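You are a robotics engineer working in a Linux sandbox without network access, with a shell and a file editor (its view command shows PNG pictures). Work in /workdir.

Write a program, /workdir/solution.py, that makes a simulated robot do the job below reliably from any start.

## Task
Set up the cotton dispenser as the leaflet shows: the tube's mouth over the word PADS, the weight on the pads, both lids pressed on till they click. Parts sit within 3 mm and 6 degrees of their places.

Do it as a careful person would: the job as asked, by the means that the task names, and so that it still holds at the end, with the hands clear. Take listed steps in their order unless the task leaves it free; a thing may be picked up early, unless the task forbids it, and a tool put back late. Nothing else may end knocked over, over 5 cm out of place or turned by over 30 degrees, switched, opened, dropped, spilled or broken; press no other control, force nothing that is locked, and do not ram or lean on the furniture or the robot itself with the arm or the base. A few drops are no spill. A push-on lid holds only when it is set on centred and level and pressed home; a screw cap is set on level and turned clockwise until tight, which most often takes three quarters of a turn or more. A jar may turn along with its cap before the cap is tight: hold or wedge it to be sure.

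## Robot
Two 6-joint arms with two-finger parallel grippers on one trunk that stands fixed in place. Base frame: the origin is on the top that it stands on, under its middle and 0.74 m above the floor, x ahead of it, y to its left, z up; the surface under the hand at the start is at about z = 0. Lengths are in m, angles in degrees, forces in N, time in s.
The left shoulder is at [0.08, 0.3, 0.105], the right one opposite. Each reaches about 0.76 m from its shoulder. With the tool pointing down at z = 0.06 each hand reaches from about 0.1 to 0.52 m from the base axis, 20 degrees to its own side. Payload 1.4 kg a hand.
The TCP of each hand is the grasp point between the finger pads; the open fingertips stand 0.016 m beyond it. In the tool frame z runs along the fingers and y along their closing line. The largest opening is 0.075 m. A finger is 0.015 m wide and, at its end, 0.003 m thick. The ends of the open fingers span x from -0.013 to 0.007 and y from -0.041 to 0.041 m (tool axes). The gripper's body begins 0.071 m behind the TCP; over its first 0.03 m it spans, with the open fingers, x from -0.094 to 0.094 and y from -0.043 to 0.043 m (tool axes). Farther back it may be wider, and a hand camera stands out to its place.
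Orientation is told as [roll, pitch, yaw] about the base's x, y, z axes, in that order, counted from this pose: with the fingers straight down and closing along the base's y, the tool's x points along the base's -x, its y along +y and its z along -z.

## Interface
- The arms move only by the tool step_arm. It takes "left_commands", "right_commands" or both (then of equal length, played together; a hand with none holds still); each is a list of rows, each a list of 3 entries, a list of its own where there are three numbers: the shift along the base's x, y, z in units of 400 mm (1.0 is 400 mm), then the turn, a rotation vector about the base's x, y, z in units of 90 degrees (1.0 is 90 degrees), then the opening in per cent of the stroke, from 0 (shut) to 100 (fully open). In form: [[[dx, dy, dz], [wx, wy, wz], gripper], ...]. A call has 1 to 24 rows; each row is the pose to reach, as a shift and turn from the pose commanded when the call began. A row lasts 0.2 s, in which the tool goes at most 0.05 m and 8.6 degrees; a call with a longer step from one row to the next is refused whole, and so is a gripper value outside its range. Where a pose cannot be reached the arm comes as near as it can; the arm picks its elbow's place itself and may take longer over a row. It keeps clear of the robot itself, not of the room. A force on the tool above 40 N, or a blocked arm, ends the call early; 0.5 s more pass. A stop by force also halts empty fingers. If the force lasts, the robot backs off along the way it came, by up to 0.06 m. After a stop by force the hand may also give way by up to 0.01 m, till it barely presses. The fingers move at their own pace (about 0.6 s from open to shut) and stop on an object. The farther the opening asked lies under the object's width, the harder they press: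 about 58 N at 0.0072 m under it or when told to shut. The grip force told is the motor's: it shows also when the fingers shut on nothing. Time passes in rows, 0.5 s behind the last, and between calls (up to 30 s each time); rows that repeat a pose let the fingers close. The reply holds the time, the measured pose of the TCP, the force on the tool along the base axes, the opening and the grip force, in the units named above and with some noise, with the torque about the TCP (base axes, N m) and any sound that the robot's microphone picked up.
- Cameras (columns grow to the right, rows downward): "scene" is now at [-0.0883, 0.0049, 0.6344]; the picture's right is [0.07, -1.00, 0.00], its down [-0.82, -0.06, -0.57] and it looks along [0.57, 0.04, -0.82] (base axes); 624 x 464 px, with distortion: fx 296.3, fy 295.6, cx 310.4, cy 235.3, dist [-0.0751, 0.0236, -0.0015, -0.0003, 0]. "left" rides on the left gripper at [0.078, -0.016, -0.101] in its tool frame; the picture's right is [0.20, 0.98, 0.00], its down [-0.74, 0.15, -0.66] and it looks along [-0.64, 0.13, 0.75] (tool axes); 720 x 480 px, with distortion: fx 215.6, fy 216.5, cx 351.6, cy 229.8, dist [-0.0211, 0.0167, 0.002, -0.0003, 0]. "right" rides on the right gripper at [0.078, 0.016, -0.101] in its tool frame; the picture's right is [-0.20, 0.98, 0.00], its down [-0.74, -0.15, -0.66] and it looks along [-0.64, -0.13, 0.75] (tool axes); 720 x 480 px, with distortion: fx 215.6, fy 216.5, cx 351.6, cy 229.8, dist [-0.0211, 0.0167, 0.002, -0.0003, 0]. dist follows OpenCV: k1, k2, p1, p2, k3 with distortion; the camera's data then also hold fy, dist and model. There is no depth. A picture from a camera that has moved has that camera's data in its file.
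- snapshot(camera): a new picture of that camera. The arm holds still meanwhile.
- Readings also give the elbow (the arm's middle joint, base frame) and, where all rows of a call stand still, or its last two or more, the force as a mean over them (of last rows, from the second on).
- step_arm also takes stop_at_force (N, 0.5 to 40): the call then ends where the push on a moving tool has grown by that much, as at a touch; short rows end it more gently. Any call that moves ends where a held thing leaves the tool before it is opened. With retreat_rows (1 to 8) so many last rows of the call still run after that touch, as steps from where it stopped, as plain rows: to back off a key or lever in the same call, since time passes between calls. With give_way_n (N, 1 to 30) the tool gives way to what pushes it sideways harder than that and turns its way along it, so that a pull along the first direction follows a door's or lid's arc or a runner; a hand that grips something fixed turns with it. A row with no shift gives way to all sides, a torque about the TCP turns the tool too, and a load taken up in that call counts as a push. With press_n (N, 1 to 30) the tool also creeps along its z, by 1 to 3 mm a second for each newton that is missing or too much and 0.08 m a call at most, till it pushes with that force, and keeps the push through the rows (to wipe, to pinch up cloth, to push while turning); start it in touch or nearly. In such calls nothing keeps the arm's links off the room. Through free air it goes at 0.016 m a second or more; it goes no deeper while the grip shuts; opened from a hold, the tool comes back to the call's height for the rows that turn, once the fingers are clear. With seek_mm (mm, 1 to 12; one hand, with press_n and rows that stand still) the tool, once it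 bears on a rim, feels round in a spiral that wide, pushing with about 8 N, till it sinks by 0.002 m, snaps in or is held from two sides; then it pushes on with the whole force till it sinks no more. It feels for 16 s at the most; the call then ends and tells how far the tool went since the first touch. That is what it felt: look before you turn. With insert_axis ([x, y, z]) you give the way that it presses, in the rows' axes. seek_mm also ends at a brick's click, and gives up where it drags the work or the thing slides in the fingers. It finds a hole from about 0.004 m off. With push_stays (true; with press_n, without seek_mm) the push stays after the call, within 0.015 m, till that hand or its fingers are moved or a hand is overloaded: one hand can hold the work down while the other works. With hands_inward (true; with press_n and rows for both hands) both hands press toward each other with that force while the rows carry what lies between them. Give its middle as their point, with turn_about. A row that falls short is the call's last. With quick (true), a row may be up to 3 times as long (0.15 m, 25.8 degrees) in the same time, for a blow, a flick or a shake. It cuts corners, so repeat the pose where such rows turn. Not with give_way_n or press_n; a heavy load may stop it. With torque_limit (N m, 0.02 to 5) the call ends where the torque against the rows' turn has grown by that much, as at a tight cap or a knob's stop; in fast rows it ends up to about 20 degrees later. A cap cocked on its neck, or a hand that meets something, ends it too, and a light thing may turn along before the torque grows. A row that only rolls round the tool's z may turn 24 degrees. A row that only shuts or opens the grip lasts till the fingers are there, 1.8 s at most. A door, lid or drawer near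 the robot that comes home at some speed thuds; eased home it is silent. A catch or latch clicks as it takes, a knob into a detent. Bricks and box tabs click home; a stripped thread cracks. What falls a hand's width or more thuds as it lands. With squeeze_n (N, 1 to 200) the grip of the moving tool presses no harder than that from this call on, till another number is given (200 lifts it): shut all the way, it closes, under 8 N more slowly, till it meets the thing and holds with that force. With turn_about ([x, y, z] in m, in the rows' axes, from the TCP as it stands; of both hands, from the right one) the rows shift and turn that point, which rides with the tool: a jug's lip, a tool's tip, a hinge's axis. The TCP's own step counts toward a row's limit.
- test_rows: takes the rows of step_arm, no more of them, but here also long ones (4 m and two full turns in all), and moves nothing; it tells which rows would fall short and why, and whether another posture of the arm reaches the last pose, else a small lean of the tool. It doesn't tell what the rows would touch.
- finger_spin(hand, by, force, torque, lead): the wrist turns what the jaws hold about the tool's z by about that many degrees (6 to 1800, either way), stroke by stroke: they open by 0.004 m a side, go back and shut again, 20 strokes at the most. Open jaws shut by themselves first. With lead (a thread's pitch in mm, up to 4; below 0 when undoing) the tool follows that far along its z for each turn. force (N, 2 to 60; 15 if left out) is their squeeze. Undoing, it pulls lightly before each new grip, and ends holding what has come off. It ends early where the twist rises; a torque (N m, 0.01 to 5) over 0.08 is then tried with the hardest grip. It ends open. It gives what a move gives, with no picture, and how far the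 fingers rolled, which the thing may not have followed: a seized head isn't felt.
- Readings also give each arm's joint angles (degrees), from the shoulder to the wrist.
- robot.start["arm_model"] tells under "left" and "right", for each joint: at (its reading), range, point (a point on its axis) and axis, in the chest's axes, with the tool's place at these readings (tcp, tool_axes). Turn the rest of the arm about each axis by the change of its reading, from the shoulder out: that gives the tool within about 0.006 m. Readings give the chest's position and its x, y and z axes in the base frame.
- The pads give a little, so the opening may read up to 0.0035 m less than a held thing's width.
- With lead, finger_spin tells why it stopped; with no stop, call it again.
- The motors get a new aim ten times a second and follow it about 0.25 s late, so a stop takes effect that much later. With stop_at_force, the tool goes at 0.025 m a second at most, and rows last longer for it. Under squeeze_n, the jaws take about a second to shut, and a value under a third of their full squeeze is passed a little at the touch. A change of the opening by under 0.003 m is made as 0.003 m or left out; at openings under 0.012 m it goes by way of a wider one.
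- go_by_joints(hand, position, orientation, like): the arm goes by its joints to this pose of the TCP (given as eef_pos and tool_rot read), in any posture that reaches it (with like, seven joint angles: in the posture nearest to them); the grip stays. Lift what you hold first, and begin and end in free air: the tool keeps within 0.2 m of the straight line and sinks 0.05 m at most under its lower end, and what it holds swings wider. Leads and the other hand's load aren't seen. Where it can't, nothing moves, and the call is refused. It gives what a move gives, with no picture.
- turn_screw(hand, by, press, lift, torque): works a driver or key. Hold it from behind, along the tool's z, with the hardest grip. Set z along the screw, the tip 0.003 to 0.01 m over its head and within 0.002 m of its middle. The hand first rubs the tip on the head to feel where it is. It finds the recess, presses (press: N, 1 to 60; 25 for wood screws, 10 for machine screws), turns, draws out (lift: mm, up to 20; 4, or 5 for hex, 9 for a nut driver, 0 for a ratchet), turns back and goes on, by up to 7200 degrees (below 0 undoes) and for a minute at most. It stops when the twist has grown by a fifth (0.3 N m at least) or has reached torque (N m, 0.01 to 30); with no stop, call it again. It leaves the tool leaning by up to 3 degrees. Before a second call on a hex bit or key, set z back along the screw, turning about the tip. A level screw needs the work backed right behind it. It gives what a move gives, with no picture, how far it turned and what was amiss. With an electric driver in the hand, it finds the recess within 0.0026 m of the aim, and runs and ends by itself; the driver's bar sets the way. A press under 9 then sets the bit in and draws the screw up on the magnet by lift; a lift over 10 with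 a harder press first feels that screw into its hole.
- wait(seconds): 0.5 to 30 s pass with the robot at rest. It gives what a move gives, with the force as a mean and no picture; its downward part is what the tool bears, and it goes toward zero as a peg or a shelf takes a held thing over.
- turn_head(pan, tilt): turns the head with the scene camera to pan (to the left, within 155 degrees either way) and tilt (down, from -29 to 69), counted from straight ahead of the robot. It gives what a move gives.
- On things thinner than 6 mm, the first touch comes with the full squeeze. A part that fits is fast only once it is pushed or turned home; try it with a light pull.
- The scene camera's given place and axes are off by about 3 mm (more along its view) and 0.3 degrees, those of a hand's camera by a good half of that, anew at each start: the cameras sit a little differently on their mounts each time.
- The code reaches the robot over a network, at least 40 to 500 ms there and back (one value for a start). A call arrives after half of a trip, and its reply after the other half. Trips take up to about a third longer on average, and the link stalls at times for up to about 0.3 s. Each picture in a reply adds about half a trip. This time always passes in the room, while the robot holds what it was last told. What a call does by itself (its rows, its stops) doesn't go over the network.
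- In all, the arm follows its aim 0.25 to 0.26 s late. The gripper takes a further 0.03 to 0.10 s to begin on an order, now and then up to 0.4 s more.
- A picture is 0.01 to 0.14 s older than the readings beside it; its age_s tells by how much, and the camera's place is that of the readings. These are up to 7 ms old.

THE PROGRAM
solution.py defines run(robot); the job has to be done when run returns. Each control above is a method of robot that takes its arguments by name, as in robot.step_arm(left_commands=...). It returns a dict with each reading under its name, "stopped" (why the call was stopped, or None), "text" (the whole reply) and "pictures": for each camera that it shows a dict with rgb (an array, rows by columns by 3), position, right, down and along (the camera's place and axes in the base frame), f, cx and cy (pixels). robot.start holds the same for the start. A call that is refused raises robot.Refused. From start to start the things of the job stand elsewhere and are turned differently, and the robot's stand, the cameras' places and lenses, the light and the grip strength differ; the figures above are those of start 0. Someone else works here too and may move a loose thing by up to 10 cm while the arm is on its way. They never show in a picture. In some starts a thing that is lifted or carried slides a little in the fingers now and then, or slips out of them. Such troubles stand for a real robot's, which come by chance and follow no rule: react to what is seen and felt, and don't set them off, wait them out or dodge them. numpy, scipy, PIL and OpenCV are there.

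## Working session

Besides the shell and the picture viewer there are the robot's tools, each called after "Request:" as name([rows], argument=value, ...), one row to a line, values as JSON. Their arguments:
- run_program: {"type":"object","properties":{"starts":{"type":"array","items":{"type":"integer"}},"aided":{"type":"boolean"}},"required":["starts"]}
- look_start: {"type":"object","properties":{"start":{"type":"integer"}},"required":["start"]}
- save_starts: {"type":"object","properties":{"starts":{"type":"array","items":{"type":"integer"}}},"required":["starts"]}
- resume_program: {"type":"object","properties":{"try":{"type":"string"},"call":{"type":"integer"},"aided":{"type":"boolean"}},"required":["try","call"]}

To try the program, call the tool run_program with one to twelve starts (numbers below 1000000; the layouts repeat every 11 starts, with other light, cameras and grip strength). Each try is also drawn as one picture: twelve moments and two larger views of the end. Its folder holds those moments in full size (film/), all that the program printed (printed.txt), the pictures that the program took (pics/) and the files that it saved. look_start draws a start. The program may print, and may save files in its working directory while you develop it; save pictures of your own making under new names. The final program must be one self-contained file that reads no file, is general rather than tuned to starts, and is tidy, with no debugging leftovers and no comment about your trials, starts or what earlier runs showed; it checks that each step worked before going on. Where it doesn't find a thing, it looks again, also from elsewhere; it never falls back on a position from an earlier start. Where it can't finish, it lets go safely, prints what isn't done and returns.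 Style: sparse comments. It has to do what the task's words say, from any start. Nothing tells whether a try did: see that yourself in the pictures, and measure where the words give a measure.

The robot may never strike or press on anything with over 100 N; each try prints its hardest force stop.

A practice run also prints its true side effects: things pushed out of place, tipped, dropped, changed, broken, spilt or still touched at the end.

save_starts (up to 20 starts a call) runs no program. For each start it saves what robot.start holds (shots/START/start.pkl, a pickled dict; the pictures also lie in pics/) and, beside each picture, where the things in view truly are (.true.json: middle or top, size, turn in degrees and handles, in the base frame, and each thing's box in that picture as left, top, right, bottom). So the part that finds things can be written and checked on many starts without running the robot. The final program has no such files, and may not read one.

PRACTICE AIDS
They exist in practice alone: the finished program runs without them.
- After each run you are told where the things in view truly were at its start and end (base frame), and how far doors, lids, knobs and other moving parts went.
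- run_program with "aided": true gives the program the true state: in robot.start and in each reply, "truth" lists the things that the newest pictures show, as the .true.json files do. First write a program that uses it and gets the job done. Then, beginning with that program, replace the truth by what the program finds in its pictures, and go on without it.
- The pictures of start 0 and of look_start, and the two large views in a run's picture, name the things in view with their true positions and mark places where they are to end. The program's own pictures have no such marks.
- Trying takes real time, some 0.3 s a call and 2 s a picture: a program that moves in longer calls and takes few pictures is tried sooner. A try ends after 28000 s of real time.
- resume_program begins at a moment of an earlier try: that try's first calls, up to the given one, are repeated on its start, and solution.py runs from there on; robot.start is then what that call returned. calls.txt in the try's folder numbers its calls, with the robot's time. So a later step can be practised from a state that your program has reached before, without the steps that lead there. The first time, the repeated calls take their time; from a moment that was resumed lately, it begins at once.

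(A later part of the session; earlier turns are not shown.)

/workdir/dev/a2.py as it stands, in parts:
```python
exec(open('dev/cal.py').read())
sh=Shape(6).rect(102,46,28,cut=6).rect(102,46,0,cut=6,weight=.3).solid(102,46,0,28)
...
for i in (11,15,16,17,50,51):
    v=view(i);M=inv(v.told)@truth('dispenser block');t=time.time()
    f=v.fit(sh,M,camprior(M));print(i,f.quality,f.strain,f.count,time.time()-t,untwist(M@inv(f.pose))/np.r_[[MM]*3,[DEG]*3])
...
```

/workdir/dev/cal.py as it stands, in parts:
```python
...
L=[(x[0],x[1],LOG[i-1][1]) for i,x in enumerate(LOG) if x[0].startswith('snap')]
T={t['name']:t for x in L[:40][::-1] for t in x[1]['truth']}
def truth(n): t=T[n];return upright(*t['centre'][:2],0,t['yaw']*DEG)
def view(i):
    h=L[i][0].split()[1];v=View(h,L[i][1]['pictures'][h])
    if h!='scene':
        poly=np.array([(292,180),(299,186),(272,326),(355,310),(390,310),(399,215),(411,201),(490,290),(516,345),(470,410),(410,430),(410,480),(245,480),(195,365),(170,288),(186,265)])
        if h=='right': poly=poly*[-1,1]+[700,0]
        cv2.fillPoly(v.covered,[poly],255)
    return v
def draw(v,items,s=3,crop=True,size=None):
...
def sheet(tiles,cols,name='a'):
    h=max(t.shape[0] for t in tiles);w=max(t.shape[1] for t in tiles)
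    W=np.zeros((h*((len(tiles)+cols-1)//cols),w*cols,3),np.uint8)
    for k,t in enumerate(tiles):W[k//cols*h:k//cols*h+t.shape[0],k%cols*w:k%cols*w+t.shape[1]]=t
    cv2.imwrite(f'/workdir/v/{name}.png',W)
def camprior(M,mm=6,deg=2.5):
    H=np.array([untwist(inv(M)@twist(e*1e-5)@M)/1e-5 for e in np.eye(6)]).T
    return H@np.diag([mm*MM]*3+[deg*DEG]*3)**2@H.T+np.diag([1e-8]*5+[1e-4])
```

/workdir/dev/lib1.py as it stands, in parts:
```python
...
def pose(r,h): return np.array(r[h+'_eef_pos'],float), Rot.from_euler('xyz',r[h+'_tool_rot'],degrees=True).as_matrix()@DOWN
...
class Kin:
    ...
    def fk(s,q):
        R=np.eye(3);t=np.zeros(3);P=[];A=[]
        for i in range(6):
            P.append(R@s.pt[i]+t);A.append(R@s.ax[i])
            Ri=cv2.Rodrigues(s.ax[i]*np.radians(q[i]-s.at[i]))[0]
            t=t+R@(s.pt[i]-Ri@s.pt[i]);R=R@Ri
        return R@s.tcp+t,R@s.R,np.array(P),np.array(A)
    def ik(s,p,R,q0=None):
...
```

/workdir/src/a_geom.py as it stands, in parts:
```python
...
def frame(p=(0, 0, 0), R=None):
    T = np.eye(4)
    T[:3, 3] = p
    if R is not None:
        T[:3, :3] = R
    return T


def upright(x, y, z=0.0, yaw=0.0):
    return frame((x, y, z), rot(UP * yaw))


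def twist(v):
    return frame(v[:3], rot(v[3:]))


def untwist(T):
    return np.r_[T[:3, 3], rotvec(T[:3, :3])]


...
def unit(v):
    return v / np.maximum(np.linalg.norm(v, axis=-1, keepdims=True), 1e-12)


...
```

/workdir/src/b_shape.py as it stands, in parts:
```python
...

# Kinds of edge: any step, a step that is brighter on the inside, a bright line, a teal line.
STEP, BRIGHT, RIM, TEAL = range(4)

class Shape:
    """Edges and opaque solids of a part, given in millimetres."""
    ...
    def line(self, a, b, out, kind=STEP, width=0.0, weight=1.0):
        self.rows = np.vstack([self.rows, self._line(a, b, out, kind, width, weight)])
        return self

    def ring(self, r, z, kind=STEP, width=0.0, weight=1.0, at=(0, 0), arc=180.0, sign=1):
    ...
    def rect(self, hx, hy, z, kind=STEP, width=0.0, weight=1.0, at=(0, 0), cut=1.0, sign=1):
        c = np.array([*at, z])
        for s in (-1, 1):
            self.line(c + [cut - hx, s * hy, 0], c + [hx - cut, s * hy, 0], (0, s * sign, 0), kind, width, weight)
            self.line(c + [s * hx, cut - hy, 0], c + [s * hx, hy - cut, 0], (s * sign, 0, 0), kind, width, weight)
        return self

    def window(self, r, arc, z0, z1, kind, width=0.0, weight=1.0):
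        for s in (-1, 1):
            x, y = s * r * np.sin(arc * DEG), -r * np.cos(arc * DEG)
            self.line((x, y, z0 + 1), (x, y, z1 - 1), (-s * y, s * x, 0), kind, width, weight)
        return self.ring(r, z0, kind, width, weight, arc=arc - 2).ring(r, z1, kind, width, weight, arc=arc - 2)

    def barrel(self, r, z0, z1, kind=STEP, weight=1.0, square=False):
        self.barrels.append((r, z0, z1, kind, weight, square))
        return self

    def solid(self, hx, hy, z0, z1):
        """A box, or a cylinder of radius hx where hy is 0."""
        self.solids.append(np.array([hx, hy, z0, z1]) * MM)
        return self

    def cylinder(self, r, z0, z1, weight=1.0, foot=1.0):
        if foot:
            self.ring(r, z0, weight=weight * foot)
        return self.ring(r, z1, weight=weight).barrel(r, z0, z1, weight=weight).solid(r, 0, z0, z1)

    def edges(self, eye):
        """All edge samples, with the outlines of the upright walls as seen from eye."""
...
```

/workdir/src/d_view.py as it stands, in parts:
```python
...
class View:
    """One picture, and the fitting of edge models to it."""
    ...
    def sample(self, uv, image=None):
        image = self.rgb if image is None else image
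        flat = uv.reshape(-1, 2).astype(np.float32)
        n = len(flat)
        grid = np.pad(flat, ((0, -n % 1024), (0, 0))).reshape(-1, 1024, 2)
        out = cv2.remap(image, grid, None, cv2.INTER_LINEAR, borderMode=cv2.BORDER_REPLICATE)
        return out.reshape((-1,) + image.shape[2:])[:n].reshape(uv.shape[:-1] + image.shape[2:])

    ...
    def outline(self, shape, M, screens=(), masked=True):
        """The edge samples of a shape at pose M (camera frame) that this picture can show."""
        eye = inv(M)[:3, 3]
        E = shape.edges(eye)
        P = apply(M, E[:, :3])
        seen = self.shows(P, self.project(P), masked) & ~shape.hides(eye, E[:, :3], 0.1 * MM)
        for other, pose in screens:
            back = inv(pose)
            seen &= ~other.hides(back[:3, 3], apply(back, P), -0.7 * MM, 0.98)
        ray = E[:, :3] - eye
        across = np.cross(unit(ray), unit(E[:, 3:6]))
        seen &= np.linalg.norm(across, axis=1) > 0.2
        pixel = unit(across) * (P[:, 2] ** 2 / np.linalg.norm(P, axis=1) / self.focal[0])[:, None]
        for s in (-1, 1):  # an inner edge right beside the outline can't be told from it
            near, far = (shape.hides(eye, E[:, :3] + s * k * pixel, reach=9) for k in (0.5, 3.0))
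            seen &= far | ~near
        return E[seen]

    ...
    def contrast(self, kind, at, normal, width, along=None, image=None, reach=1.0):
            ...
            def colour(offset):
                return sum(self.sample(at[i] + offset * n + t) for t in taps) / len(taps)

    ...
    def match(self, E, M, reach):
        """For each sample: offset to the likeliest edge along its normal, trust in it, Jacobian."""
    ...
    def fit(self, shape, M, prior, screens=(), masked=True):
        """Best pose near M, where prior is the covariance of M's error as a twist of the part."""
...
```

View /workdir/v/a.png

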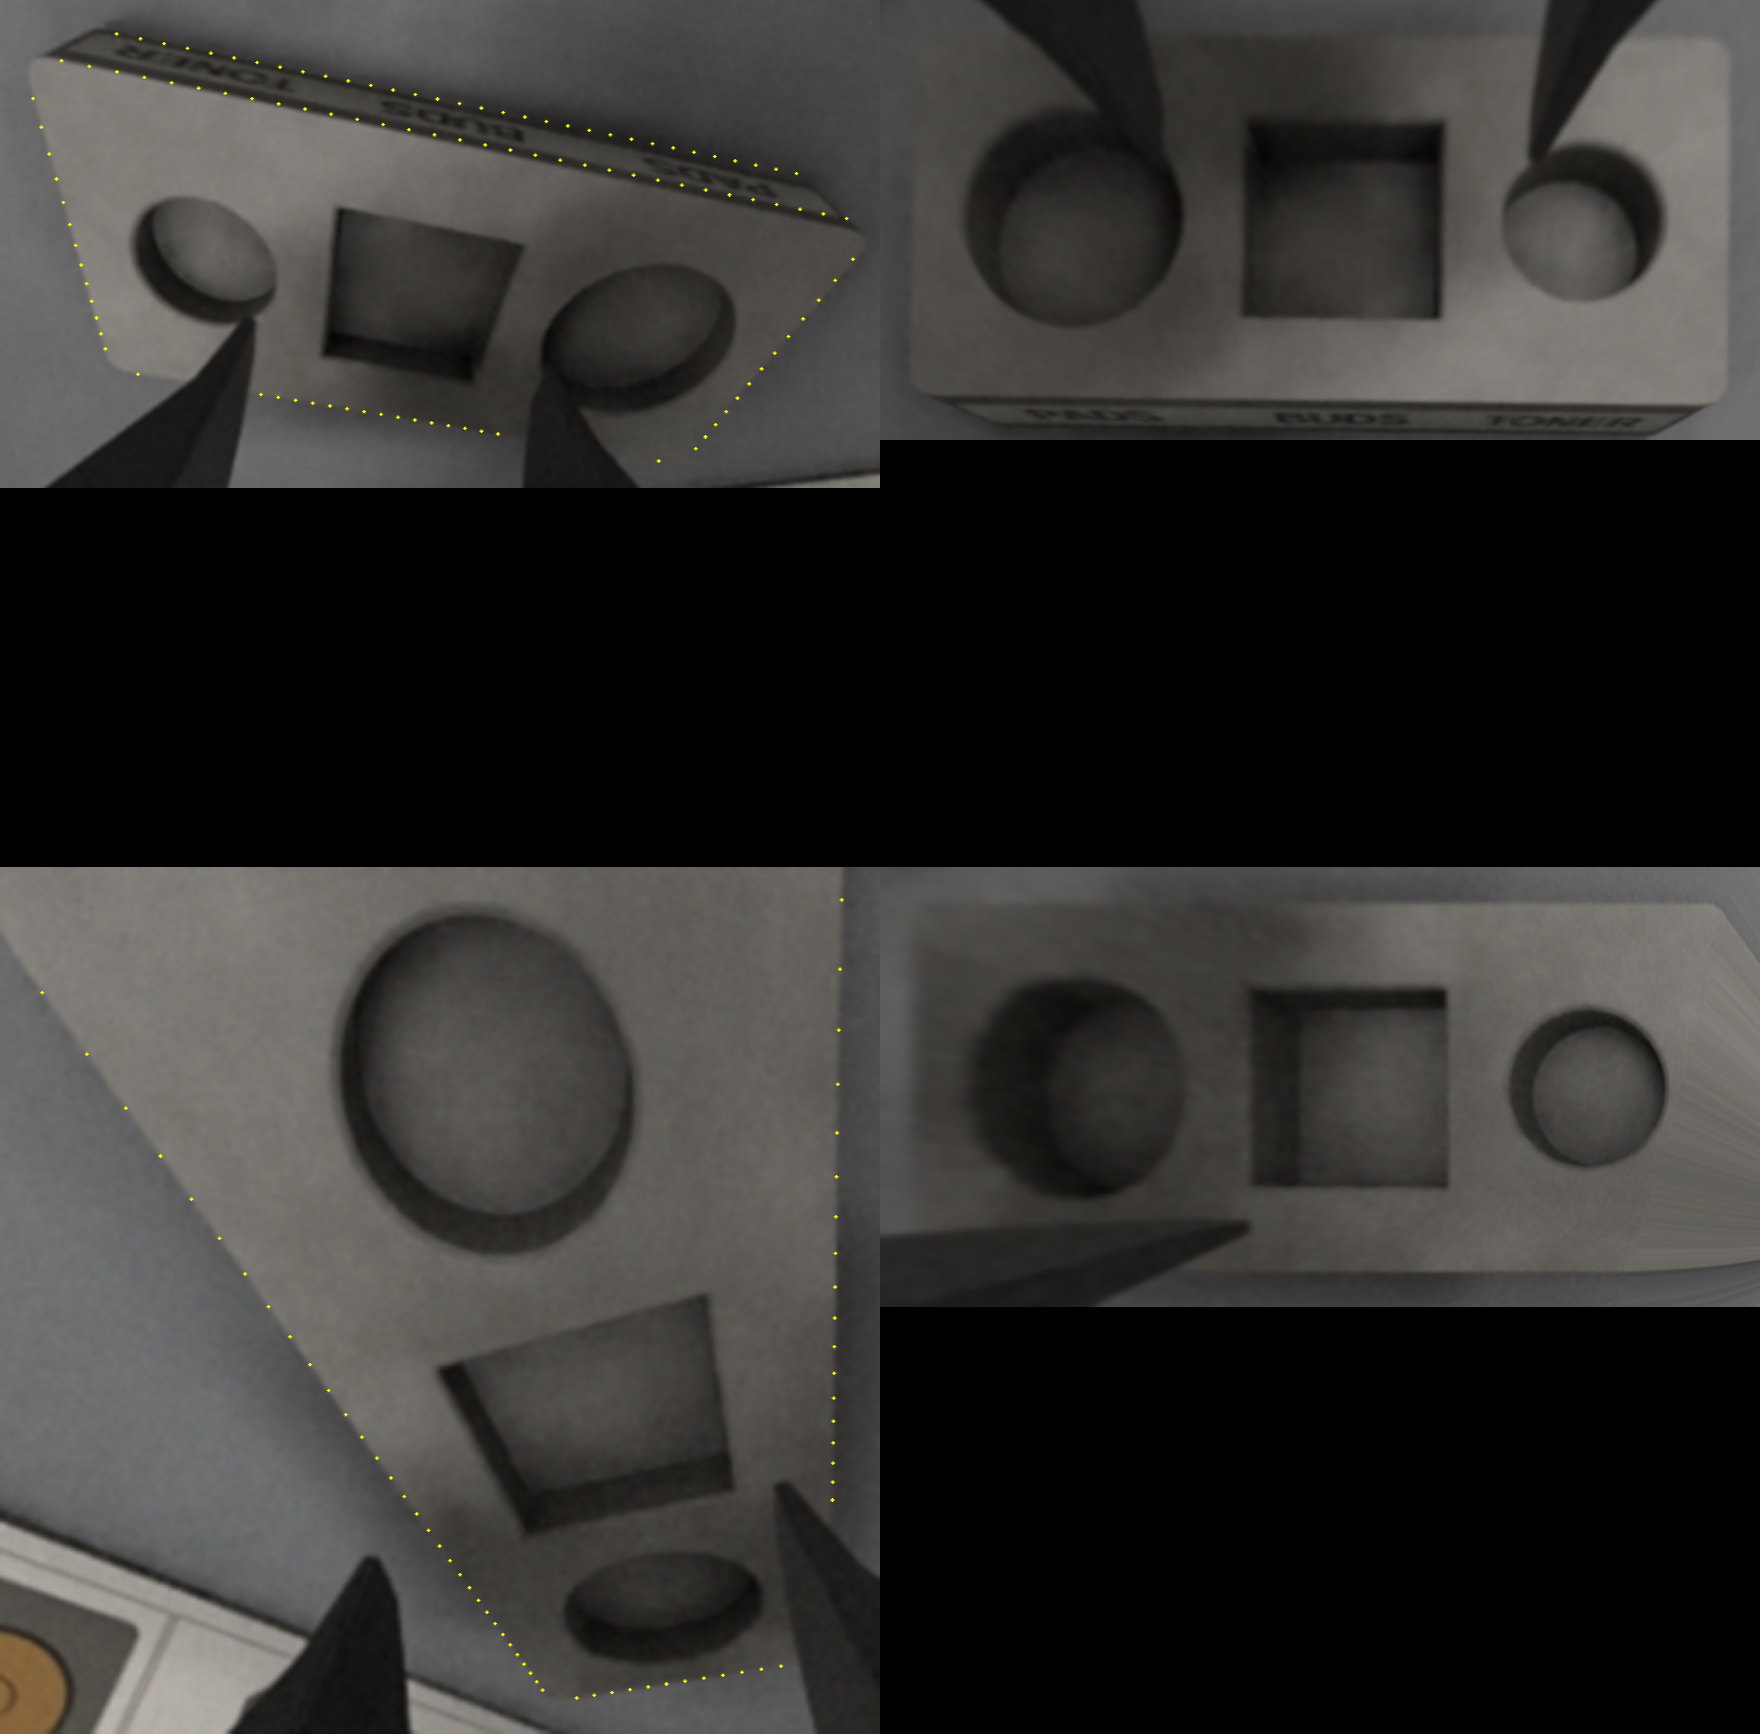

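```bash
cd /workdir; python3 - <<'E'
s=open('src/b_shape.py').read()
s=s.replace("""# Kinds of edge: any step, a step that is brighter on the inside, a bright line, a teal line.
STEP, BRIGHT, RIM, TEAL = range(4)""","""# Kinds of edge: any step, a step that is brighter on the inside, a bright line, a teal line,
# and the edge of a top face, which is brighter than the wall under it.
STEP, BRIGHT, RIM, TEAL, TOP = range(5)""")
s=s.replace("return self.ring(r, z1, weight=weight).barrel","return self.ring(r, z1, TOP, weight=weight).barrel")
open('src/b_shape.py','w').write(s)
s=open('src/d_view.py').read()
s=s.replace("""        for s in (-1, 1):  # an inner""","""        inner = np.ones(len(E), bool)
        for s in (-1, 1):  # an inner""")
s=s.replace("""            seen &= far | ~near
        return E[seen]""","""            crowded |= near & ~far
            inner &= near
        E[:, 9] = np.where(E[:, 9] == TOP, np.where(inner, BRIGHT, STEP), E[:, 9])
        return E[seen & ~(inner & crowded)]""")
s=s.replace("inner = np.ones(len(E), bool)","inner, crowded = np.ones(len(E), bool), np.zeros(len(E), bool)")
s=s.replace("self.sample(at[i] + offset * n + t) for","self.sample(at[i] + offset * n + t, image) for")
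open('src/d_view.py','w').write(s)
E
cat > dev/par.py <<'E'
def m_block(p):
    s=Shape(6).rect(102,p['hy'],28,TOP,cut=6).rect(102,p['hy'],p['z0'],cut=6,weight=.3).solid(102,p['hy'],0,28)
    s.ring(p['r1'],28,BRIGHT,at=(p['x1'],p['y']),sign=-1).rect(p['h2'],p['h2'],28,BRIGHT,at=(p['x2'],p['y']),sign=-1).ring(p['r3'],28,BRIGHT,at=(p['x3'],p['y']),sign=-1)
    s.line((-92,-p['hy']-.2,p['l1']),(92,-p['hy']-.2,p['l1']),(0,0,1),BRIGHT,weight=.5).line((-92,-p['hy']-.2,p['l0']),(92,-p['hy']-.2,p['l0']),(0,0,-1),BRIGHT,weight=.5)
    return s
def m_tube(p):
    s=Shape(5).ring(p['rim'],p['h'],RIM,2.4).barrel(p['r'],6,112,BRIGHT,.5).ring(p['rf'],p['zf'],BRIGHT,weight=.5)
    s.spacing=4
    return s.window(p['rw'],p['arc'],p['w0'],p['w1'],TEAL,1.6)
def m_pads(p): return Shape().cylinder(p['r'],p['z0'],p['h'],foot=.7)
def m_weight(p):
    s=Shape(3).ring(p['r'],p['z'],STEP).solid(p['r'],0,p['z']-1,p['z'])
    return s.ring(p['rk'],p['h'],weight=.6).solid(p['rk'],0,p['h']-1,p['h']).barrel(p['rs'],p['z']+1,18,weight=.5).solid(p['rs'],0,p['z'],p['h']-1)
def m_rlid(p): return Shape(3).cylinder(p['r'],p['z0'],p['z1']).cylinder(p['rk'],p['z1'],p['h'],.6,.5).cylinder(p['rp'],0,p['z0'],.5)
def m_slid(p):
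    return Shape(3).rect(p['r'],p['r'],p['z1'],TOP).rect(p['r'],p['r'],p['z0']).solid(p['r'],p['r'],p['z0'],p['z1']).cylinder(p['rk'],p['z1'],p['h'],.6,.5).rect(p['rp'],p['rp'],0,weight=.5).solid(p['rp'],p['rp'],0,p['z0'])
def m_jar(p): return Shape(6).rect(p['rim'],p['rim'],p['h'],RIM,1.8).barrel(p['r'],5,84,BRIGHT,.5,True).rect(p['rf'],p['rf'],p['zf'],BRIGHT,weight=.5)
def m_buds(p): return Shape(3).ring(p['r'],p['z0']).ring(p['r'],p['z1']).barrel(p['r'],p['z0'],p['z1']).solid(p['r'],0,1,72).ring(p['rt'],p['zt'],weight=.2)
def m_toner(p):
    s=Shape().ring(p['r'],p['z0']).barrel(p['r'],3,p['zs']-2).solid(p['r'],0,p['z0'],p['zs']).cylinder(p['rk'],p['zk'],p['h'])
    return s.window(p['r']+.1,p['arc'],p['w0'],p['w1'],STEP)
PAR={'dispenser block':(m_block,dict(hy=46,z0=0,x1=-60.5,r1=27.6,x2=7.3,h2=24.6,x3=67.2,r3=19.7,y=0,l0=4,l1=23)),
'pad tube':(m_tube,dict(rim=25.8,h=118,r=27,rf=24.5,zf=14,rw=27.3,arc=50,w0=16,w1=41)),
'cotton pad stack':(m_pads,dict(r=22.5,z0=0,h=66)),
'steel weight':(m_weight,dict(r=23,z=7,rk=7,h=22.5,rs=5.5)),
'round bamboo lid':(m_rlid,dict(r=27,z0=7,z1=14,rk=8,h=28,rp=23.5)),
'square bud jar':(m_jar,dict(rim=23,h=88,r=23.8,rf=22,zf=4)),
'cotton bud sheaf':(m_buds,dict(r=18,z0=22,z1=51,rt=17,zt=71)),
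'square bamboo lid':(m_slid,dict(r=24,z0=7,z1=14,rk=8,h=28,rp=21)),
'toner bottle':(m_toner,dict(r=19,z0=1,zs=76,rk=11,zk=87,h=106,arc=55,w0=25,w1=57))}
E
cat > dev/a3.py <<'E'
exec(open('dev/cal.py').read());exec(open('dev/par.py').read())
ids=list(range(11,len(L)));V={i:view(i) for i in ids}
C={i:V[i].told@twist(np.r_[[-1*MM,0,-5*MM] if V[i].name=='left' else [-4*MM,0,2*MM],np.array([.5,-.4,-1.7] if V[i].name=='left' else [2.6,-1,-1.9])*DEG]) for i in ids}
key=lambda n,i:(n,(i>=51) if n=='dispenser block' else 0)
O={key(n,i):truth(n) for n in PAR for i in ids}
for it in range(8):
    SH={n:f(p) for n,(f,p) in PAR.items()}
    dS={n:[f({**p,k:p[k]+1e-4}) for k in p] for n,(f,p) in PAR.items()}
    ix={};N=0
    for k,m in [(i,6) for i in ids]+[(k,3) for k in O]+[(n,len(PAR[n][1])) for n in PAR]: ix[k]=np.arange(N,N+m);N+=m
    A=np.zeros((N,N));g=np.zeros(N);Q={n:[] for n in PAR};F={}
    for i in ids:
        v=V[i];A[ix[i],ix[i]]+=np.r_[[1/.005**2]*3,[1/.02**2]*3]
        for n in PAR:
            M=inv(C[i])@O[key(n,i)]
            if np.linalg.norm(M[:3,3])>.33 or M[2,3]<.02:continue
            scr=[(SH[m],inv(C[i])@O[key(m,i)]) for m in PAR if m!=n]
            pr=camprior(M,*((3,1) if it<2 else(.7,.2)))
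            if it<4:
                f=v.fit(SH[n],M,pr,scr)
                if not f or f.count<30 or f.quality<.35:continue
                Mf=f.pose
            else: Mf=M
            E=v.outline(SH[n],Mf,scr)
            if len(E)<30:continue
            off,tr,J=v.match(E,Mf,3 if it<5 else 2)
            eye=inv(Mf)[:3,3];E0=SH[n].edges(eye);sel=np.abs(E[:,None,:9]-E0[None,:,:9]).sum(2).argmin(1)
            Jd=np.stack([(J[:,:3]*((s.edges(eye)-E0)[sel,:3] if len(s.edges(eye))==len(E0) else 0)).sum(1)/1e-4 for s in dS[n]],1)
            ag=tr/(1+(off/(2.5 if it<4 else .8))**2)**2;w=ag*E[:,11]/.5**2
            Q[n].append(ag@E[:,11]/E[:,11].sum());F[i,n]=Q[n][-1]
            if Q[n][-1]<.3:continue
            r=off+J@untwist(inv(M)@Mf)
            H=np.array([untwist(inv(M)@twist(-e*1e-5)@M)/1e-5 for e in np.eye(6)]).T
            JJ=np.c_[J@H,J[:,[0,1,5]],Jd];k=np.r_[ix[i],ix[key(n,i)],ix[n]]
            A[np.ix_(k,k)]+=JJ.T*w@JJ;g[k]+=JJ.T@(w*r)
    for k in O:
        wt=1/np.array([.0003,.0003,.005])**2;A[ix[k],ix[k]]+=wt;g[ix[k]]+=wt*untwist(inv(O[k])@truth(k[0]))[[0,1,5]]
    for n in PAR:A[ix[n],ix[n]]+=1/(1.5**2 if it else .3**2)
    d=np.linalg.solve(A,g)
    for i in ids:C[i]=C[i]@twist(d[ix[i]])
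    for k in O:O[k]=O[k]@upright(*d[ix[k]][:2],0,d[ix[k]][2])
    for n,(f,p) in PAR.items():
        for k,x in zip(p,d[ix[n]]):p[k]+=x
sd=np.sqrt(np.diag(np.linalg.inv(A)))
for n,(f,p) in PAR.items():print(n,len(Q[n]),np.percentile(Q[n],[10,50,90]),' '.join(f'{k}={x:.2f}({e:.2f})' for (k,x),e in zip(p.items(),sd[ix[n]])))
for k in O:print(k,untwist(inv(truth(k[0]))@O[k])[[0,1,5]]/[MM,MM,DEG])
pickle.dump((C,O,{n:p for n,(f,p) in PAR.items()},{i:A[np.ix_(ix[i],ix[i])] for i in ids},F),open('dev/ba.pkl','wb'))
sheet([draw(V[i],[(SH[L[i][0].split(' ',2)[2]],inv(C[i])@O[key(L[i][0].split(' ',2)[2],i)])],size=380) for i in (16,21,32,35,37,40,43,44,67,68,69,74,77,81,82)],5)
E
time python3 dev/a3.py
```

```text
dispenser block 46 [0.68 0.81 0.91] hy=46.03(0.02) z0=0.37(0.07) x1=-61.50(0.04) r1=27.77(0.02) x2=6.39(0.04) h2=24.92(0.02) x3=66.24(0.03) r3=19.79(0.02) y=-0.40(0.02) l0=6.09(0.05) l1=22.32(0.04)
pad tube 35 [0.5  0.62 0.76] rim=25.40(0.03) h=118.21(0.07) r=26.95(0.02) rf=24.39(0.04) zf=18.06(0.09) rw=26.94(0.04) arc=43.26(0.09) w0=18.62(0.08) w1=44.55(0.07)
cotton pad stack 14 [0.74 0.85 0.92] r=22.43(0.02) z0=2.14(0.17) h=65.16(0.11)
steel weight 9 [0.65 0.76 0.84] r=22.42(0.04) z=7.33(0.19) rk=6.71(0.07) h=23.02(0.19) rs=7.06(0.07)
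round bamboo lid 12 [0.7  0.77 0.88] r=26.72(0.03) z0=7.26(0.18) z1=15.06(0.17) rk=8.15(0.04) h=27.16(0.19) rp=21.57(0.20)
square bud jar 13 [0.05 0.57 0.66] rim=22.48(0.06) h=87.18(0.47) r=23.26(0.07) rf=20.66(0.08) zf=5.71(0.51)
cotton bud sheaf 8 [0.32 0.76 0.87] r=17.10(0.05) z0=22.50(0.48) z1=51.70(0.47) rt=17.25(0.14) zt=70.65(0.50)
square bamboo lid 5 [0.72 0.73 0.74] r=24.87(0.28) z0=5.83(0.52) z1=12.13(0.53) rk=8.87(0.12) h=25.11(0.56) rp=21.75(0.50)
toner bottle 13 [0.48 0.66 0.73] r=18.77(0.05) z0=1.39(0.49) zs=76.00(1.50) rk=11.82(0.04) zk=86.18(0.46) h=105.40(0.46) arc=50.59(0.37) w0=27.74(0.47) w1=54.65(0.46)
('dispenser block', False) [ 0.04  0.27 -0.07]
('dispenser block', True) [-0.03  0.13 -0.09]
('pad tube', 0) [-0.07 -0.18  0.25]
('cotton pad stack', 0) [-0.01  0.16  0.  ]
('steel weight', 0) [-0.5   0.07  0.  ]
('round bamboo lid', 0) [ 0.06 -0.29 -0.  ]
('square bud jar', 0) [-0.   -0.01  0.15]
('cotton bud sheaf', 0) [-0.11 -0.03  0.  ]
('square bamboo lid', 0) [0.   0.01 0.01]
('toner bottle', 0) [ 0.12 -0.    0.05]
real	0m42.067s
user	0m42.013s
sys	0m0.440s
```

View /workdir/v/a.png

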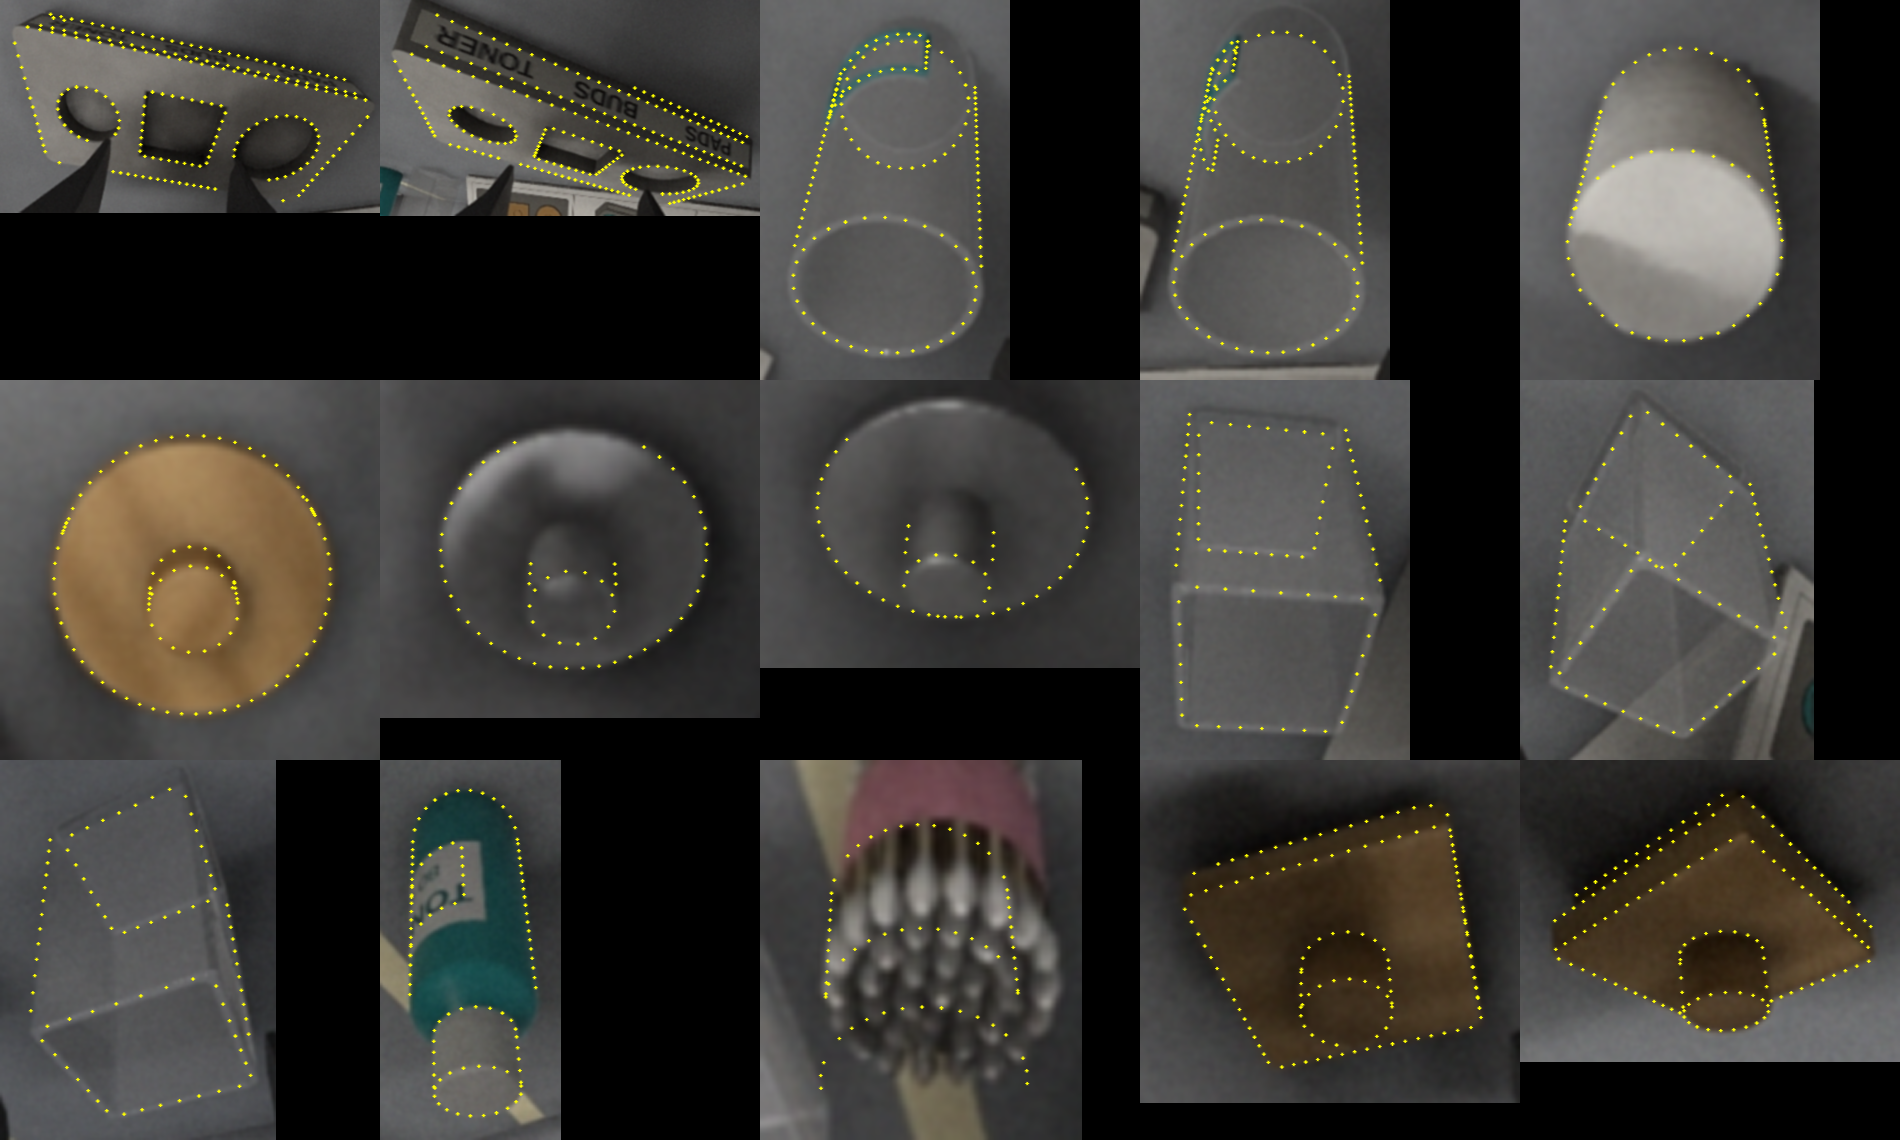

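```bash
cd /workdir; cat > dev/a4.py <<'E'
exec(open('dev/cal.py').read())
sys.path.insert(0,'dev');import lib1
from scipy.optimize import least_squares
C,O,P,I,F=pickle.load(open('dev/ba.pkl','rb'))
for h in ('left','right'):
    k=lib1.Kin(h)
    ids=[i for i in C if L[i][0].split()[1]==h]
    told={i:View(h,L[i][1]['pictures'][h]).told for i in ids}
    X=np.array([untwist(inv(frame(*lib1.pose(L[i][2],h)))@told[i]) for i in ids]);print(h,np.median(X,0)*1000,X.std(0)*1000)
    X=twist(np.median(X,0))
    ids=[i for i in ids if F.get((i,'dispenser block'),0)>.6]
    q={i:k.ik((told[i]@inv(X))[:3,3],(told[i]@inv(X))[:3,:3])[0] for i in ids}
    def grav(q):
        p,R,P,A=k.fk(q)
        ms=[(1,1.47,(P[1]+P[2])/2),(2,.98,(P[2]+P[3])/2),(3,.47,P[3]*.3+P[4]*.7),(4,.4,P[5]),(5,.65,p+R@[-.04,0,-.09])]
        return np.array([sum(A[j]@np.cross(c-P[j],[0,0,-9.81*m]) for l,m,c in ms if l>=j) for j in range(6)])
    G={i:grav(q[i]) for i in ids}
    def model(x,i):
        return frame(*k.fk(q[i]+x[:6]+x[12:18]*G[i])[:2])@X@twist(x[6:12]*np.r_[[MM]*3,[DEG]*3])
    U=np.r_[[MM]*3,[DEG]*3]
    Ob=O['dispenser block',False]
    def err(x,i): return untwist(inv(model(x,i))@C[i])/U
    for sg in (1e-4,.3):
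        r=least_squares(lambda x:np.r_[np.concatenate([err(x,i)/[.5,.5,.5,.15,.15,.15] for i in ids]),x/np.r_[[3]*6,[2]*3,[.3]*3,[sg]*6]],np.zeros(18))
        print(r.x,np.std([err(r.x,i) for i in ids],0))
    x=r.x
    for i in ids:
        Tt=C[i]@inv(X@twist(x[6:12]*U));print(i,q[i].round(0),k.ik(Tt[:3,3],Tt[:3,:3])[0]-q[i],err(x,i))
E
time python3 dev/a4.py
```

```text
left [  77.12  -16.28 -100.95 -599.07 -488.72 1303.54] [0.25 0.33 0.21 0.74 0.76 0.7 ]
[-0.5  -1.12  1.32 -0.8  -1.84  0.67 -0.94  0.9  -3.27 -0.02  0.17  0.2   0.    0.   -0.    0.    0.    0.  ] [1.22 1.53 0.81 0.16 0.27 0.27]
[-0.56 -1.87  0.96 -0.81 -1.91  0.62 -1.24  0.4  -2.67 -0.04  0.21  0.26  0.    0.12  0.05  0.3   0.2   0.  ] [1.22 1.25 0.52 0.2  0.29 0.24]
11 [33.  7. 78. 70. 89. -1.] [ 0.06 -1.19  1.43 -0.82 -1.54  0.97] [-2.79 -0.98 -0.04 -0.14 -0.09  0.22]
12 [33. 12. 83. 70. 95. 23.] [-0.29 -1.34  1.7  -1.03 -1.89  0.74] [-0.61 -1.33 -0.87 -0.2  -0.23 -0.03]
13 [ 33.  12.  83.  70.  85. -23.] [-0.22 -1.41  1.82 -1.12 -1.49  0.99] [-1.85 -0.93 -0.09 -0.18  0.28  0.23]
14 [ 32. -27. 125.  43.  89.  -1.] [-0.24 -1.39  0.93 -0.09 -1.93  0.41] [-0.49  0.93 -0.37  0.3  -0.42  0.22]
15 [33. 18. 88. 65. 89. -1.] [-0.39 -1.28  1.79 -1.23 -1.87  0.74] [-0.7  -1.37 -0.03 -0.31 -0.08  0.02]
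16 [33. 22. 90. 62. 89. -1.] [-0.51 -1.26  1.83 -1.28 -1.85  0.69] [-0.06 -1.33 -0.03 -0.34 -0.   -0.01]
17 [31. 21. 95. 59. 94. 37.] [-0.61 -1.1   1.65 -1.15 -2.08  0.53] [ 0.65 -0.65  0.24 -0.01 -0.21 -0.13]
18 [ 34.  21.  95.  59.  86. -37.] [-0.76 -0.8   1.34 -0.94 -1.39  1.03] [ 0.54 -0.89 -0.18  0.22  0.77 -0.14]
19 [ 41.   8. 113.  36.  93.   7.] [-0.89 -0.92  1.43 -0.79 -2.14  0.3 ] [ 1.91 -0.89  0.85  0.17 -0.05 -0.  ]
20 [ 28.   5. 116.  36.  95.  13.] [-0.52 -1.19  1.41 -0.9  -2.    0.38] [ 0.28 -0.5   0.33 -0.14 -0.3   0.09]
21 [ 36. -12. 134.  20.  98.  12.] [-0.98 -1.26  1.25 -0.47 -2.3   0.23] [ 1.74  0.19  0.54  0.18 -0.08  0.04]
22 [ 45. -11. 134.  20. 118.  33.] [-0.61 -1.38  1.47 -0.82 -1.9   0.14] [ 1.27 -0.74  0.43 -0.12 -0.26  0.3 ]
23 [ 52.  -4. 102.  58. 100.  20.] [-0.38 -1.28  1.63 -0.82 -1.5   0.88] [-0.29 -1.79  0.41 -0.11  0.31  0.17]
24 [ 33.  -6. 103.  58.  91.   1.] [-0.19 -1.23  1.24 -0.59 -1.56  0.81] [-1.19 -0.34  0.12  0.    0.05  0.24]
25 [ 12.  -4. 102.  58.  82. -18.] [-0.94 -1.25  1.04 -0.51 -2.36  0.24] [ 1.57  0.85 -0.09 -0.22 -0.25 -0.13]
26 [ 32.  -6. 103.  58.  89.  -1.] [-0.6  -1.22  1.21 -0.57 -1.91  0.62] [ 0.11  0.1   0.29  0.02  0.04 -0.01]
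27 [ 44.  -7. 100.  62. 111.  35.] [-0.1  -1.07  1.18 -0.41 -1.6   0.87] [-1.12 -1.25 -0.69  0.01  0.02  0.34]
28 [ 33.  -7. 103.  59.  91.   1.] [-0.19 -1.29  1.18 -0.51 -1.54  0.82] [-1.18 -0.06 -0.18 -0.03  0.07  0.24]
29 [ 28.   3.  93.  71.  83. -33.] [-0.16 -1.22  1.19 -0.62 -1.42  1.16] [-1.93  0.71 -0.07  0.14  0.37  0.12]
30 [ 32.  -6. 103.  59.  89.  -1.] [-0.61 -1.22  1.22 -0.54 -1.88  0.62] [0.19 0.05 0.18 0.07 0.09 0.01]
32 [  4.  -6. 104.  68.  97.  28.] [-1.17 -1.37  0.96 -0.74 -2.67 -0.04] [ 1.15  2.51  0.36  0.11 -0.54 -0.42]
33 [  6.  -6. 104.  70. 106.  55.] [-1.25 -1.54  1.04 -0.79 -2.43  0.14] [ 0.24  3.12  0.85  0.18 -0.14 -0.52]
34 [ 16. -18. 114.  65. 112.  50.] [-1.15 -1.73  1.04 -0.56 -2.4   0.27] [ 0.48  2.41  0.37  0.15 -0.   -0.38]
35 [  4.  -6. 105.  67.  86. -18.] [-1.19 -1.24  0.85 -0.51 -2.42  0.13] [ 2.18  1.24 -0.16 -0.26 -0.18 -0.28]
43 [ 47. -13. 132.  61.  89.   0.] [-0.74 -1.31  1.03 -0.29 -1.97  1.  ] [-0.65  0.66 -1.08  0.49  0.42 -0.4 ]
44 [ 47. -27. 140.  58. 100.  48.] [-0.34 -1.71  1.01  0.06 -1.63  1.03] [ 0.46  0.31 -1.27  0.01  0.48  0.27]
right [  77.3    16.51 -101.96 -514.1  -633.07 1689.2 ] [0.32 0.16 0.32 0.92 0.85 0.47]
[-0.45  0.18  0.46  1.68  1.62 -0.97  1.7   1.95  5.75  0.98  0.37  0.22 -0.   -0.    0.    0.   -0.   -0.  ] [1.58 1.31 0.81 0.14 0.29 0.28]
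[-0.46  0.65 -2.37  1.94  1.6  -0.98  1.69  1.56  5.4   0.91  0.36  0.21  0.   -0.02  0.42 -0.01 -0.41 -0.01] [1.53 1.19 0.78 0.17 0.29 0.27]
46 [55. 34. 47. 64. 89.  0.] [-0.21 -0.14  1.01  1.4   1.66 -0.78] [ 1.7  -1.17 -1.14 -0.02  0.06  0.05]
47 [ 53.  42.  42.  69.  78. -24.] [-0.48  0.34 -0.13  2.15  1.36 -0.82] [ 0.63  0.32 -0.77  0.05  0.02  0.28]
48 [ 56.  42.  41.  70. 102.  24.] [-0.44  0.56 -0.28  2.17  1.66 -0.81] [ 0.34 -0.36 -0.02  0.15 -0.16  0.01]
49 [55. 10. 96. 37. 91.  1.] [-0.54  0.13  0.71  1.48  1.25 -1.02] [-0.28 -0.75 -0.6  -0.18  0.25  0.26]
50 [55. 45. 46. 65. 90.  0.] [-0.33  0.42 -0.18  2.02  1.7  -0.82] [ 1.09  0.2  -0.16 -0.05 -0.07  0.  ]
51 [55. 48. 48. 64. 90.  0.] [-0.39  0.7  -0.8   2.43  1.64 -0.89] [ 0.72  0.97  0.    0.04 -0.04  0.  ]
52 [ 53.  48.  49.  64.  76. -39.] [-0.53  0.85 -1.13  2.71  1.48 -0.74] [-0.14  1.12 -0.28  0.1  -0.14  0.33]
53 [ 56.  48.  49.  65. 103.  38.] [-0.43  1.53 -2.19  3.36  1.95 -0.73] [ 1.68  0.66  1.04  0.06 -0.46 -0.25]
54 [49. 45. 61. 52. 88. -4.] [-0.28  0.79 -0.54  2.09  1.7  -0.83] [ 1.48 -0.12  1.44  0.02 -0.03 -0.04]
55 [ 55.  41.  67.  48.  89. -16.] [-0.8   0.34  0.36  1.73  2.62 -1.25] [-3.95 -1.25 -0.48  0.2  -0.89 -0.7 ]
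56 [ 53.  24.  96.  23.  83. -10.] [-0.68  0.6   0.15  1.73  1.12 -1.24] [-1.47 -1.14  0.54  0.03  0.3   0.16]
58 [ 40.  20.  82.  41.  80. -12.] [-0.1   0.85 -1.06  2.72  1.62 -1.15] [ 1.84  3.07  1.19  0.03  0.41 -0.27]
59 [54. 17. 84. 42. 89. -1.] [-0.31  0.21  0.74  1.29  1.8  -1.12] [ 0.23 -1.34  0.26 -0.31  0.12 -0.25]
60 [69. 18. 82. 42. 98. 11.] [-0.82 -0.41  1.41  1.26  1.06 -1.32] [-3.13 -0.56 -1.84 -0.08  0.32  0.26]
61 [55. 17. 84. 42. 91.  1.] [-0.25  0.41  0.4   1.61  1.88 -1.  ] [ 0.79 -0.95  0.33 -0.15  0.02 -0.23]
62 [ 44.  17.  81.  43.  61. -29.] [-0.68  1.1  -0.97  3.04  0.96 -1.26] [-1.25  1.26  0.07  0.32  0.3   0.48]
63 [54. 17. 84. 42. 89. -0.] [-0.45  0.35  0.43  1.6   1.74 -1.07] [-0.32 -0.59  0.33 -0.18 -0.02 -0.14]
64 [ 60.  29.  60.  65. 106.  32.] [-0.76  0.66 -0.65  2.44  1.24 -0.99] [-0.65  1.86  0.53  0.34 -0.08  0.23]
65 [55. 17. 84. 42. 91.  1.] [-0.27  0.27  0.59  1.51  1.7  -1.02] [ 0.79 -1.11 -0.11 -0.16  0.16 -0.11]
real	0m3.966s
user	0m3.956s
sys	0m0.188s
```

```bash
cd /workdir; python3 - <<'E'
s=open('dev/a4.py').read()
s=s[:s.index('    def model(x,i)')]+'''
    cm=[x[2] for x in LOG if x[0].startswith('snap')]
    S={i:np.clip((k.ik(*cm[i][h])[0]-k.ik(*cm[i-1][h])[0])/2,-1,1) for i in ids}
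    U=np.r_[[MM]*3,[DEG]*3]
    def model(x,i):
        p,R,P,A=k.fk(q[i]+x[:6]+x[12:18]*G[i]+x[24:30]*S[i]+x[30:36]*(q[i]-[35,10,90,55,90,0])/57)
        p=p+unit(np.diff(np.vstack([P,p]),axis=0)).T@x[36:42]*MM
        B=frame(k.pt[0]*[1,1,0])
        return B@twist(x[18:24]*U)@inv(B)@frame(p,R)@X@twist(x[6:12]*U)
    def err(x,i): return untwist(inv(model(x,i))@C[i])/U
    W={i:np.linalg.cholesky(np.linalg.inv(np.linalg.inv(I[i])/np.outer(U,U)+np.diag([.15]*3+[.04]*3)**2)).T for i in ids}
    e=1e-4
    for name,gr,bt,br,bl,sc,ln in (('play',e,e,e,.3,e,e),('+grav',.3,e,e,.3,e,e),('+baseT',.3,4,e,.3,e,e),('+baseTR',.3,4,.5,.3,e,e),('scale',.3,e,e,.3,1,e),('len',.3,e,e,.3,e,3),('all',.3,4,.5,.3,1,3)):
        r=least_squares(lambda x:np.r_[np.concatenate([W[i]@err(x,i) for i in ids]),x/np.r_[[2]*6,[1.5]*3,[.25]*3,[gr]*6,[bt]*3,[br]*3,[bl]*6,[sc]*6,[ln]*6]],np.zeros(42))
        print(name,round(r.cost*2),len(ids)*6,np.std([err(r.x,i) for i in ids],0))
        if name in('+baseT','+baseTR','all'):print(r.x.reshape(-1,6))
'''
open('dev/a4.py','w').write(s)
E
time python3 dev/a4.py
```

```text
left [  77.12  -16.28 -100.95 -599.07 -488.72 1303.54] [0.25 0.33 0.21 0.74 0.76 0.7 ]
play 3041 156 [1.5  1.35 0.76 0.18 0.27 0.31]
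+grav 2132 156 [1.38 1.15 0.42 0.18 0.26 0.26]
+baseT 1720 156 [1.16 0.85 0.48 0.19 0.25 0.25]
[[-0.52 -0.72  0.34 -0.82 -2.07  0.65]
 [-0.74 -1.67 -2.24 -0.26  0.13  0.18]
 [-0.    0.07  0.01  0.54  0.41 -0.01]
 [-1.96  2.58  1.99  0.   -0.    0.  ]
 [-0.16 -0.05 -0.01 -0.04 -0.12 -0.1 ]
 [ 0.   -0.    0.   -0.   -0.    0.  ]
 [-0.    0.    0.   -0.    0.    0.  ]]
+baseTR 362 156 [0.57 0.29 0.18 0.09 0.12 0.11]
[[-0.57  0.29 -0.52 -0.63 -2.61  0.83]
 [-0.52 -0.13 -2.31 -0.13  0.1   0.12]
 [-0.    0.05  0.13  0.2   0.09 -0.  ]
 [-0.8   4.59  0.06  0.38 -1.1   0.04]
 [-0.18 -0.05 -0.02 -0.03 -0.18 -0.09]
 [-0.   -0.    0.   -0.   -0.    0.  ]
 [-0.    0.    0.   -0.    0.   -0.  ]]
scale 1806 156 [1.27 1.07 0.39 0.2  0.31 0.21]
len 1738 156 [1.21 0.98 0.48 0.15 0.24 0.22]
all 321 156 [0.56 0.29 0.17 0.09 0.12 0.1 ]
[[-0.58  0.11 -0.21 -0.62 -2.57  0.83]
 [-0.59 -0.79 -2.17 -0.08  0.11  0.13]
 [ 0.    0.09  0.06  0.15 -0.03 -0.  ]
 [-1.14  4.74 -0.38  0.33 -1.12  0.04]
 [-0.17 -0.04 -0.02 -0.03 -0.18 -0.1 ]
 [-0.16 -0.45 -0.1  -0.13 -0.05  0.01]
 [-0.48  1.04  0.98  0.22  1.53 -1.88]]
right [  77.3    16.51 -101.96 -514.1  -633.07 1689.2 ] [0.32 0.16 0.32 0.92 0.85 0.47]
play 2185 114 [1.49 1.39 0.74 0.15 0.21 0.32]
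+grav 1658 114 [1.44 1.27 0.67 0.24 0.22 0.32]
+baseT 1031 114 [1.18 1.03 0.5  0.17 0.18 0.33]
[[ 0.9   0.32 -1.02  2.55  1.33  0.39]
 [ 2.    0.5   1.76  0.19 -0.01 -0.15]
 [-0.    0.01  0.15  0.17 -0.51 -0.04]
 [14.14 -3.39 -1.72 -0.   -0.    0.  ]
 [-0.25 -0.07  0.01 -0.01 -0.32 -0.12]
 [ 0.   -0.    0.    0.    0.   -0.  ]
 [ 0.    0.    0.    0.   -0.    0.  ]]
+baseTR 746 114 [0.9  0.87 0.46 0.15 0.15 0.3 ]
[[ 0.78  0.02 -0.49  2.62  0.8   0.63]
 [ 1.62  0.86  2.03  0.17  0.06 -0.05]
 [-0.    0.02  0.09  0.1   0.16 -0.03]
 [16.14 -4.62 -2.04 -0.52 -0.66  0.05]
 [-0.25 -0.12 -0.02 -0.03 -0.26 -0.11]
 [ 0.   -0.    0.    0.   -0.   -0.  ]
 [ 0.    0.    0.   -0.   -0.    0.  ]]
scale 1496 114 [1.5  1.23 0.65 0.21 0.21 0.34]
len 1396 114 [1.33 1.15 0.71 0.15 0.22 0.32]
all 663 114 [0.94 0.84 0.51 0.15 0.16 0.32]
[[ 0.74 -1.16  0.14  2.23  0.87  0.65]
 [ 1.63  0.35  2.13  0.11  0.09 -0.02]
 [-0.    0.24  0.02  0.26 -0.32 -0.03]
 [15.46 -5.57 -0.65 -0.23 -0.81  0.05]
 [-0.26 -0.11 -0.02 -0.04 -0.27 -0.09]
 [ 0.2  -1.51 -0.11  0.28 -0.51 -0.03]
 [ 0.36  2.75  2.3  -2.59  0.96  2.73]]
real	0m17.632s
user	0m26.682s
sys	0m0.179s
```

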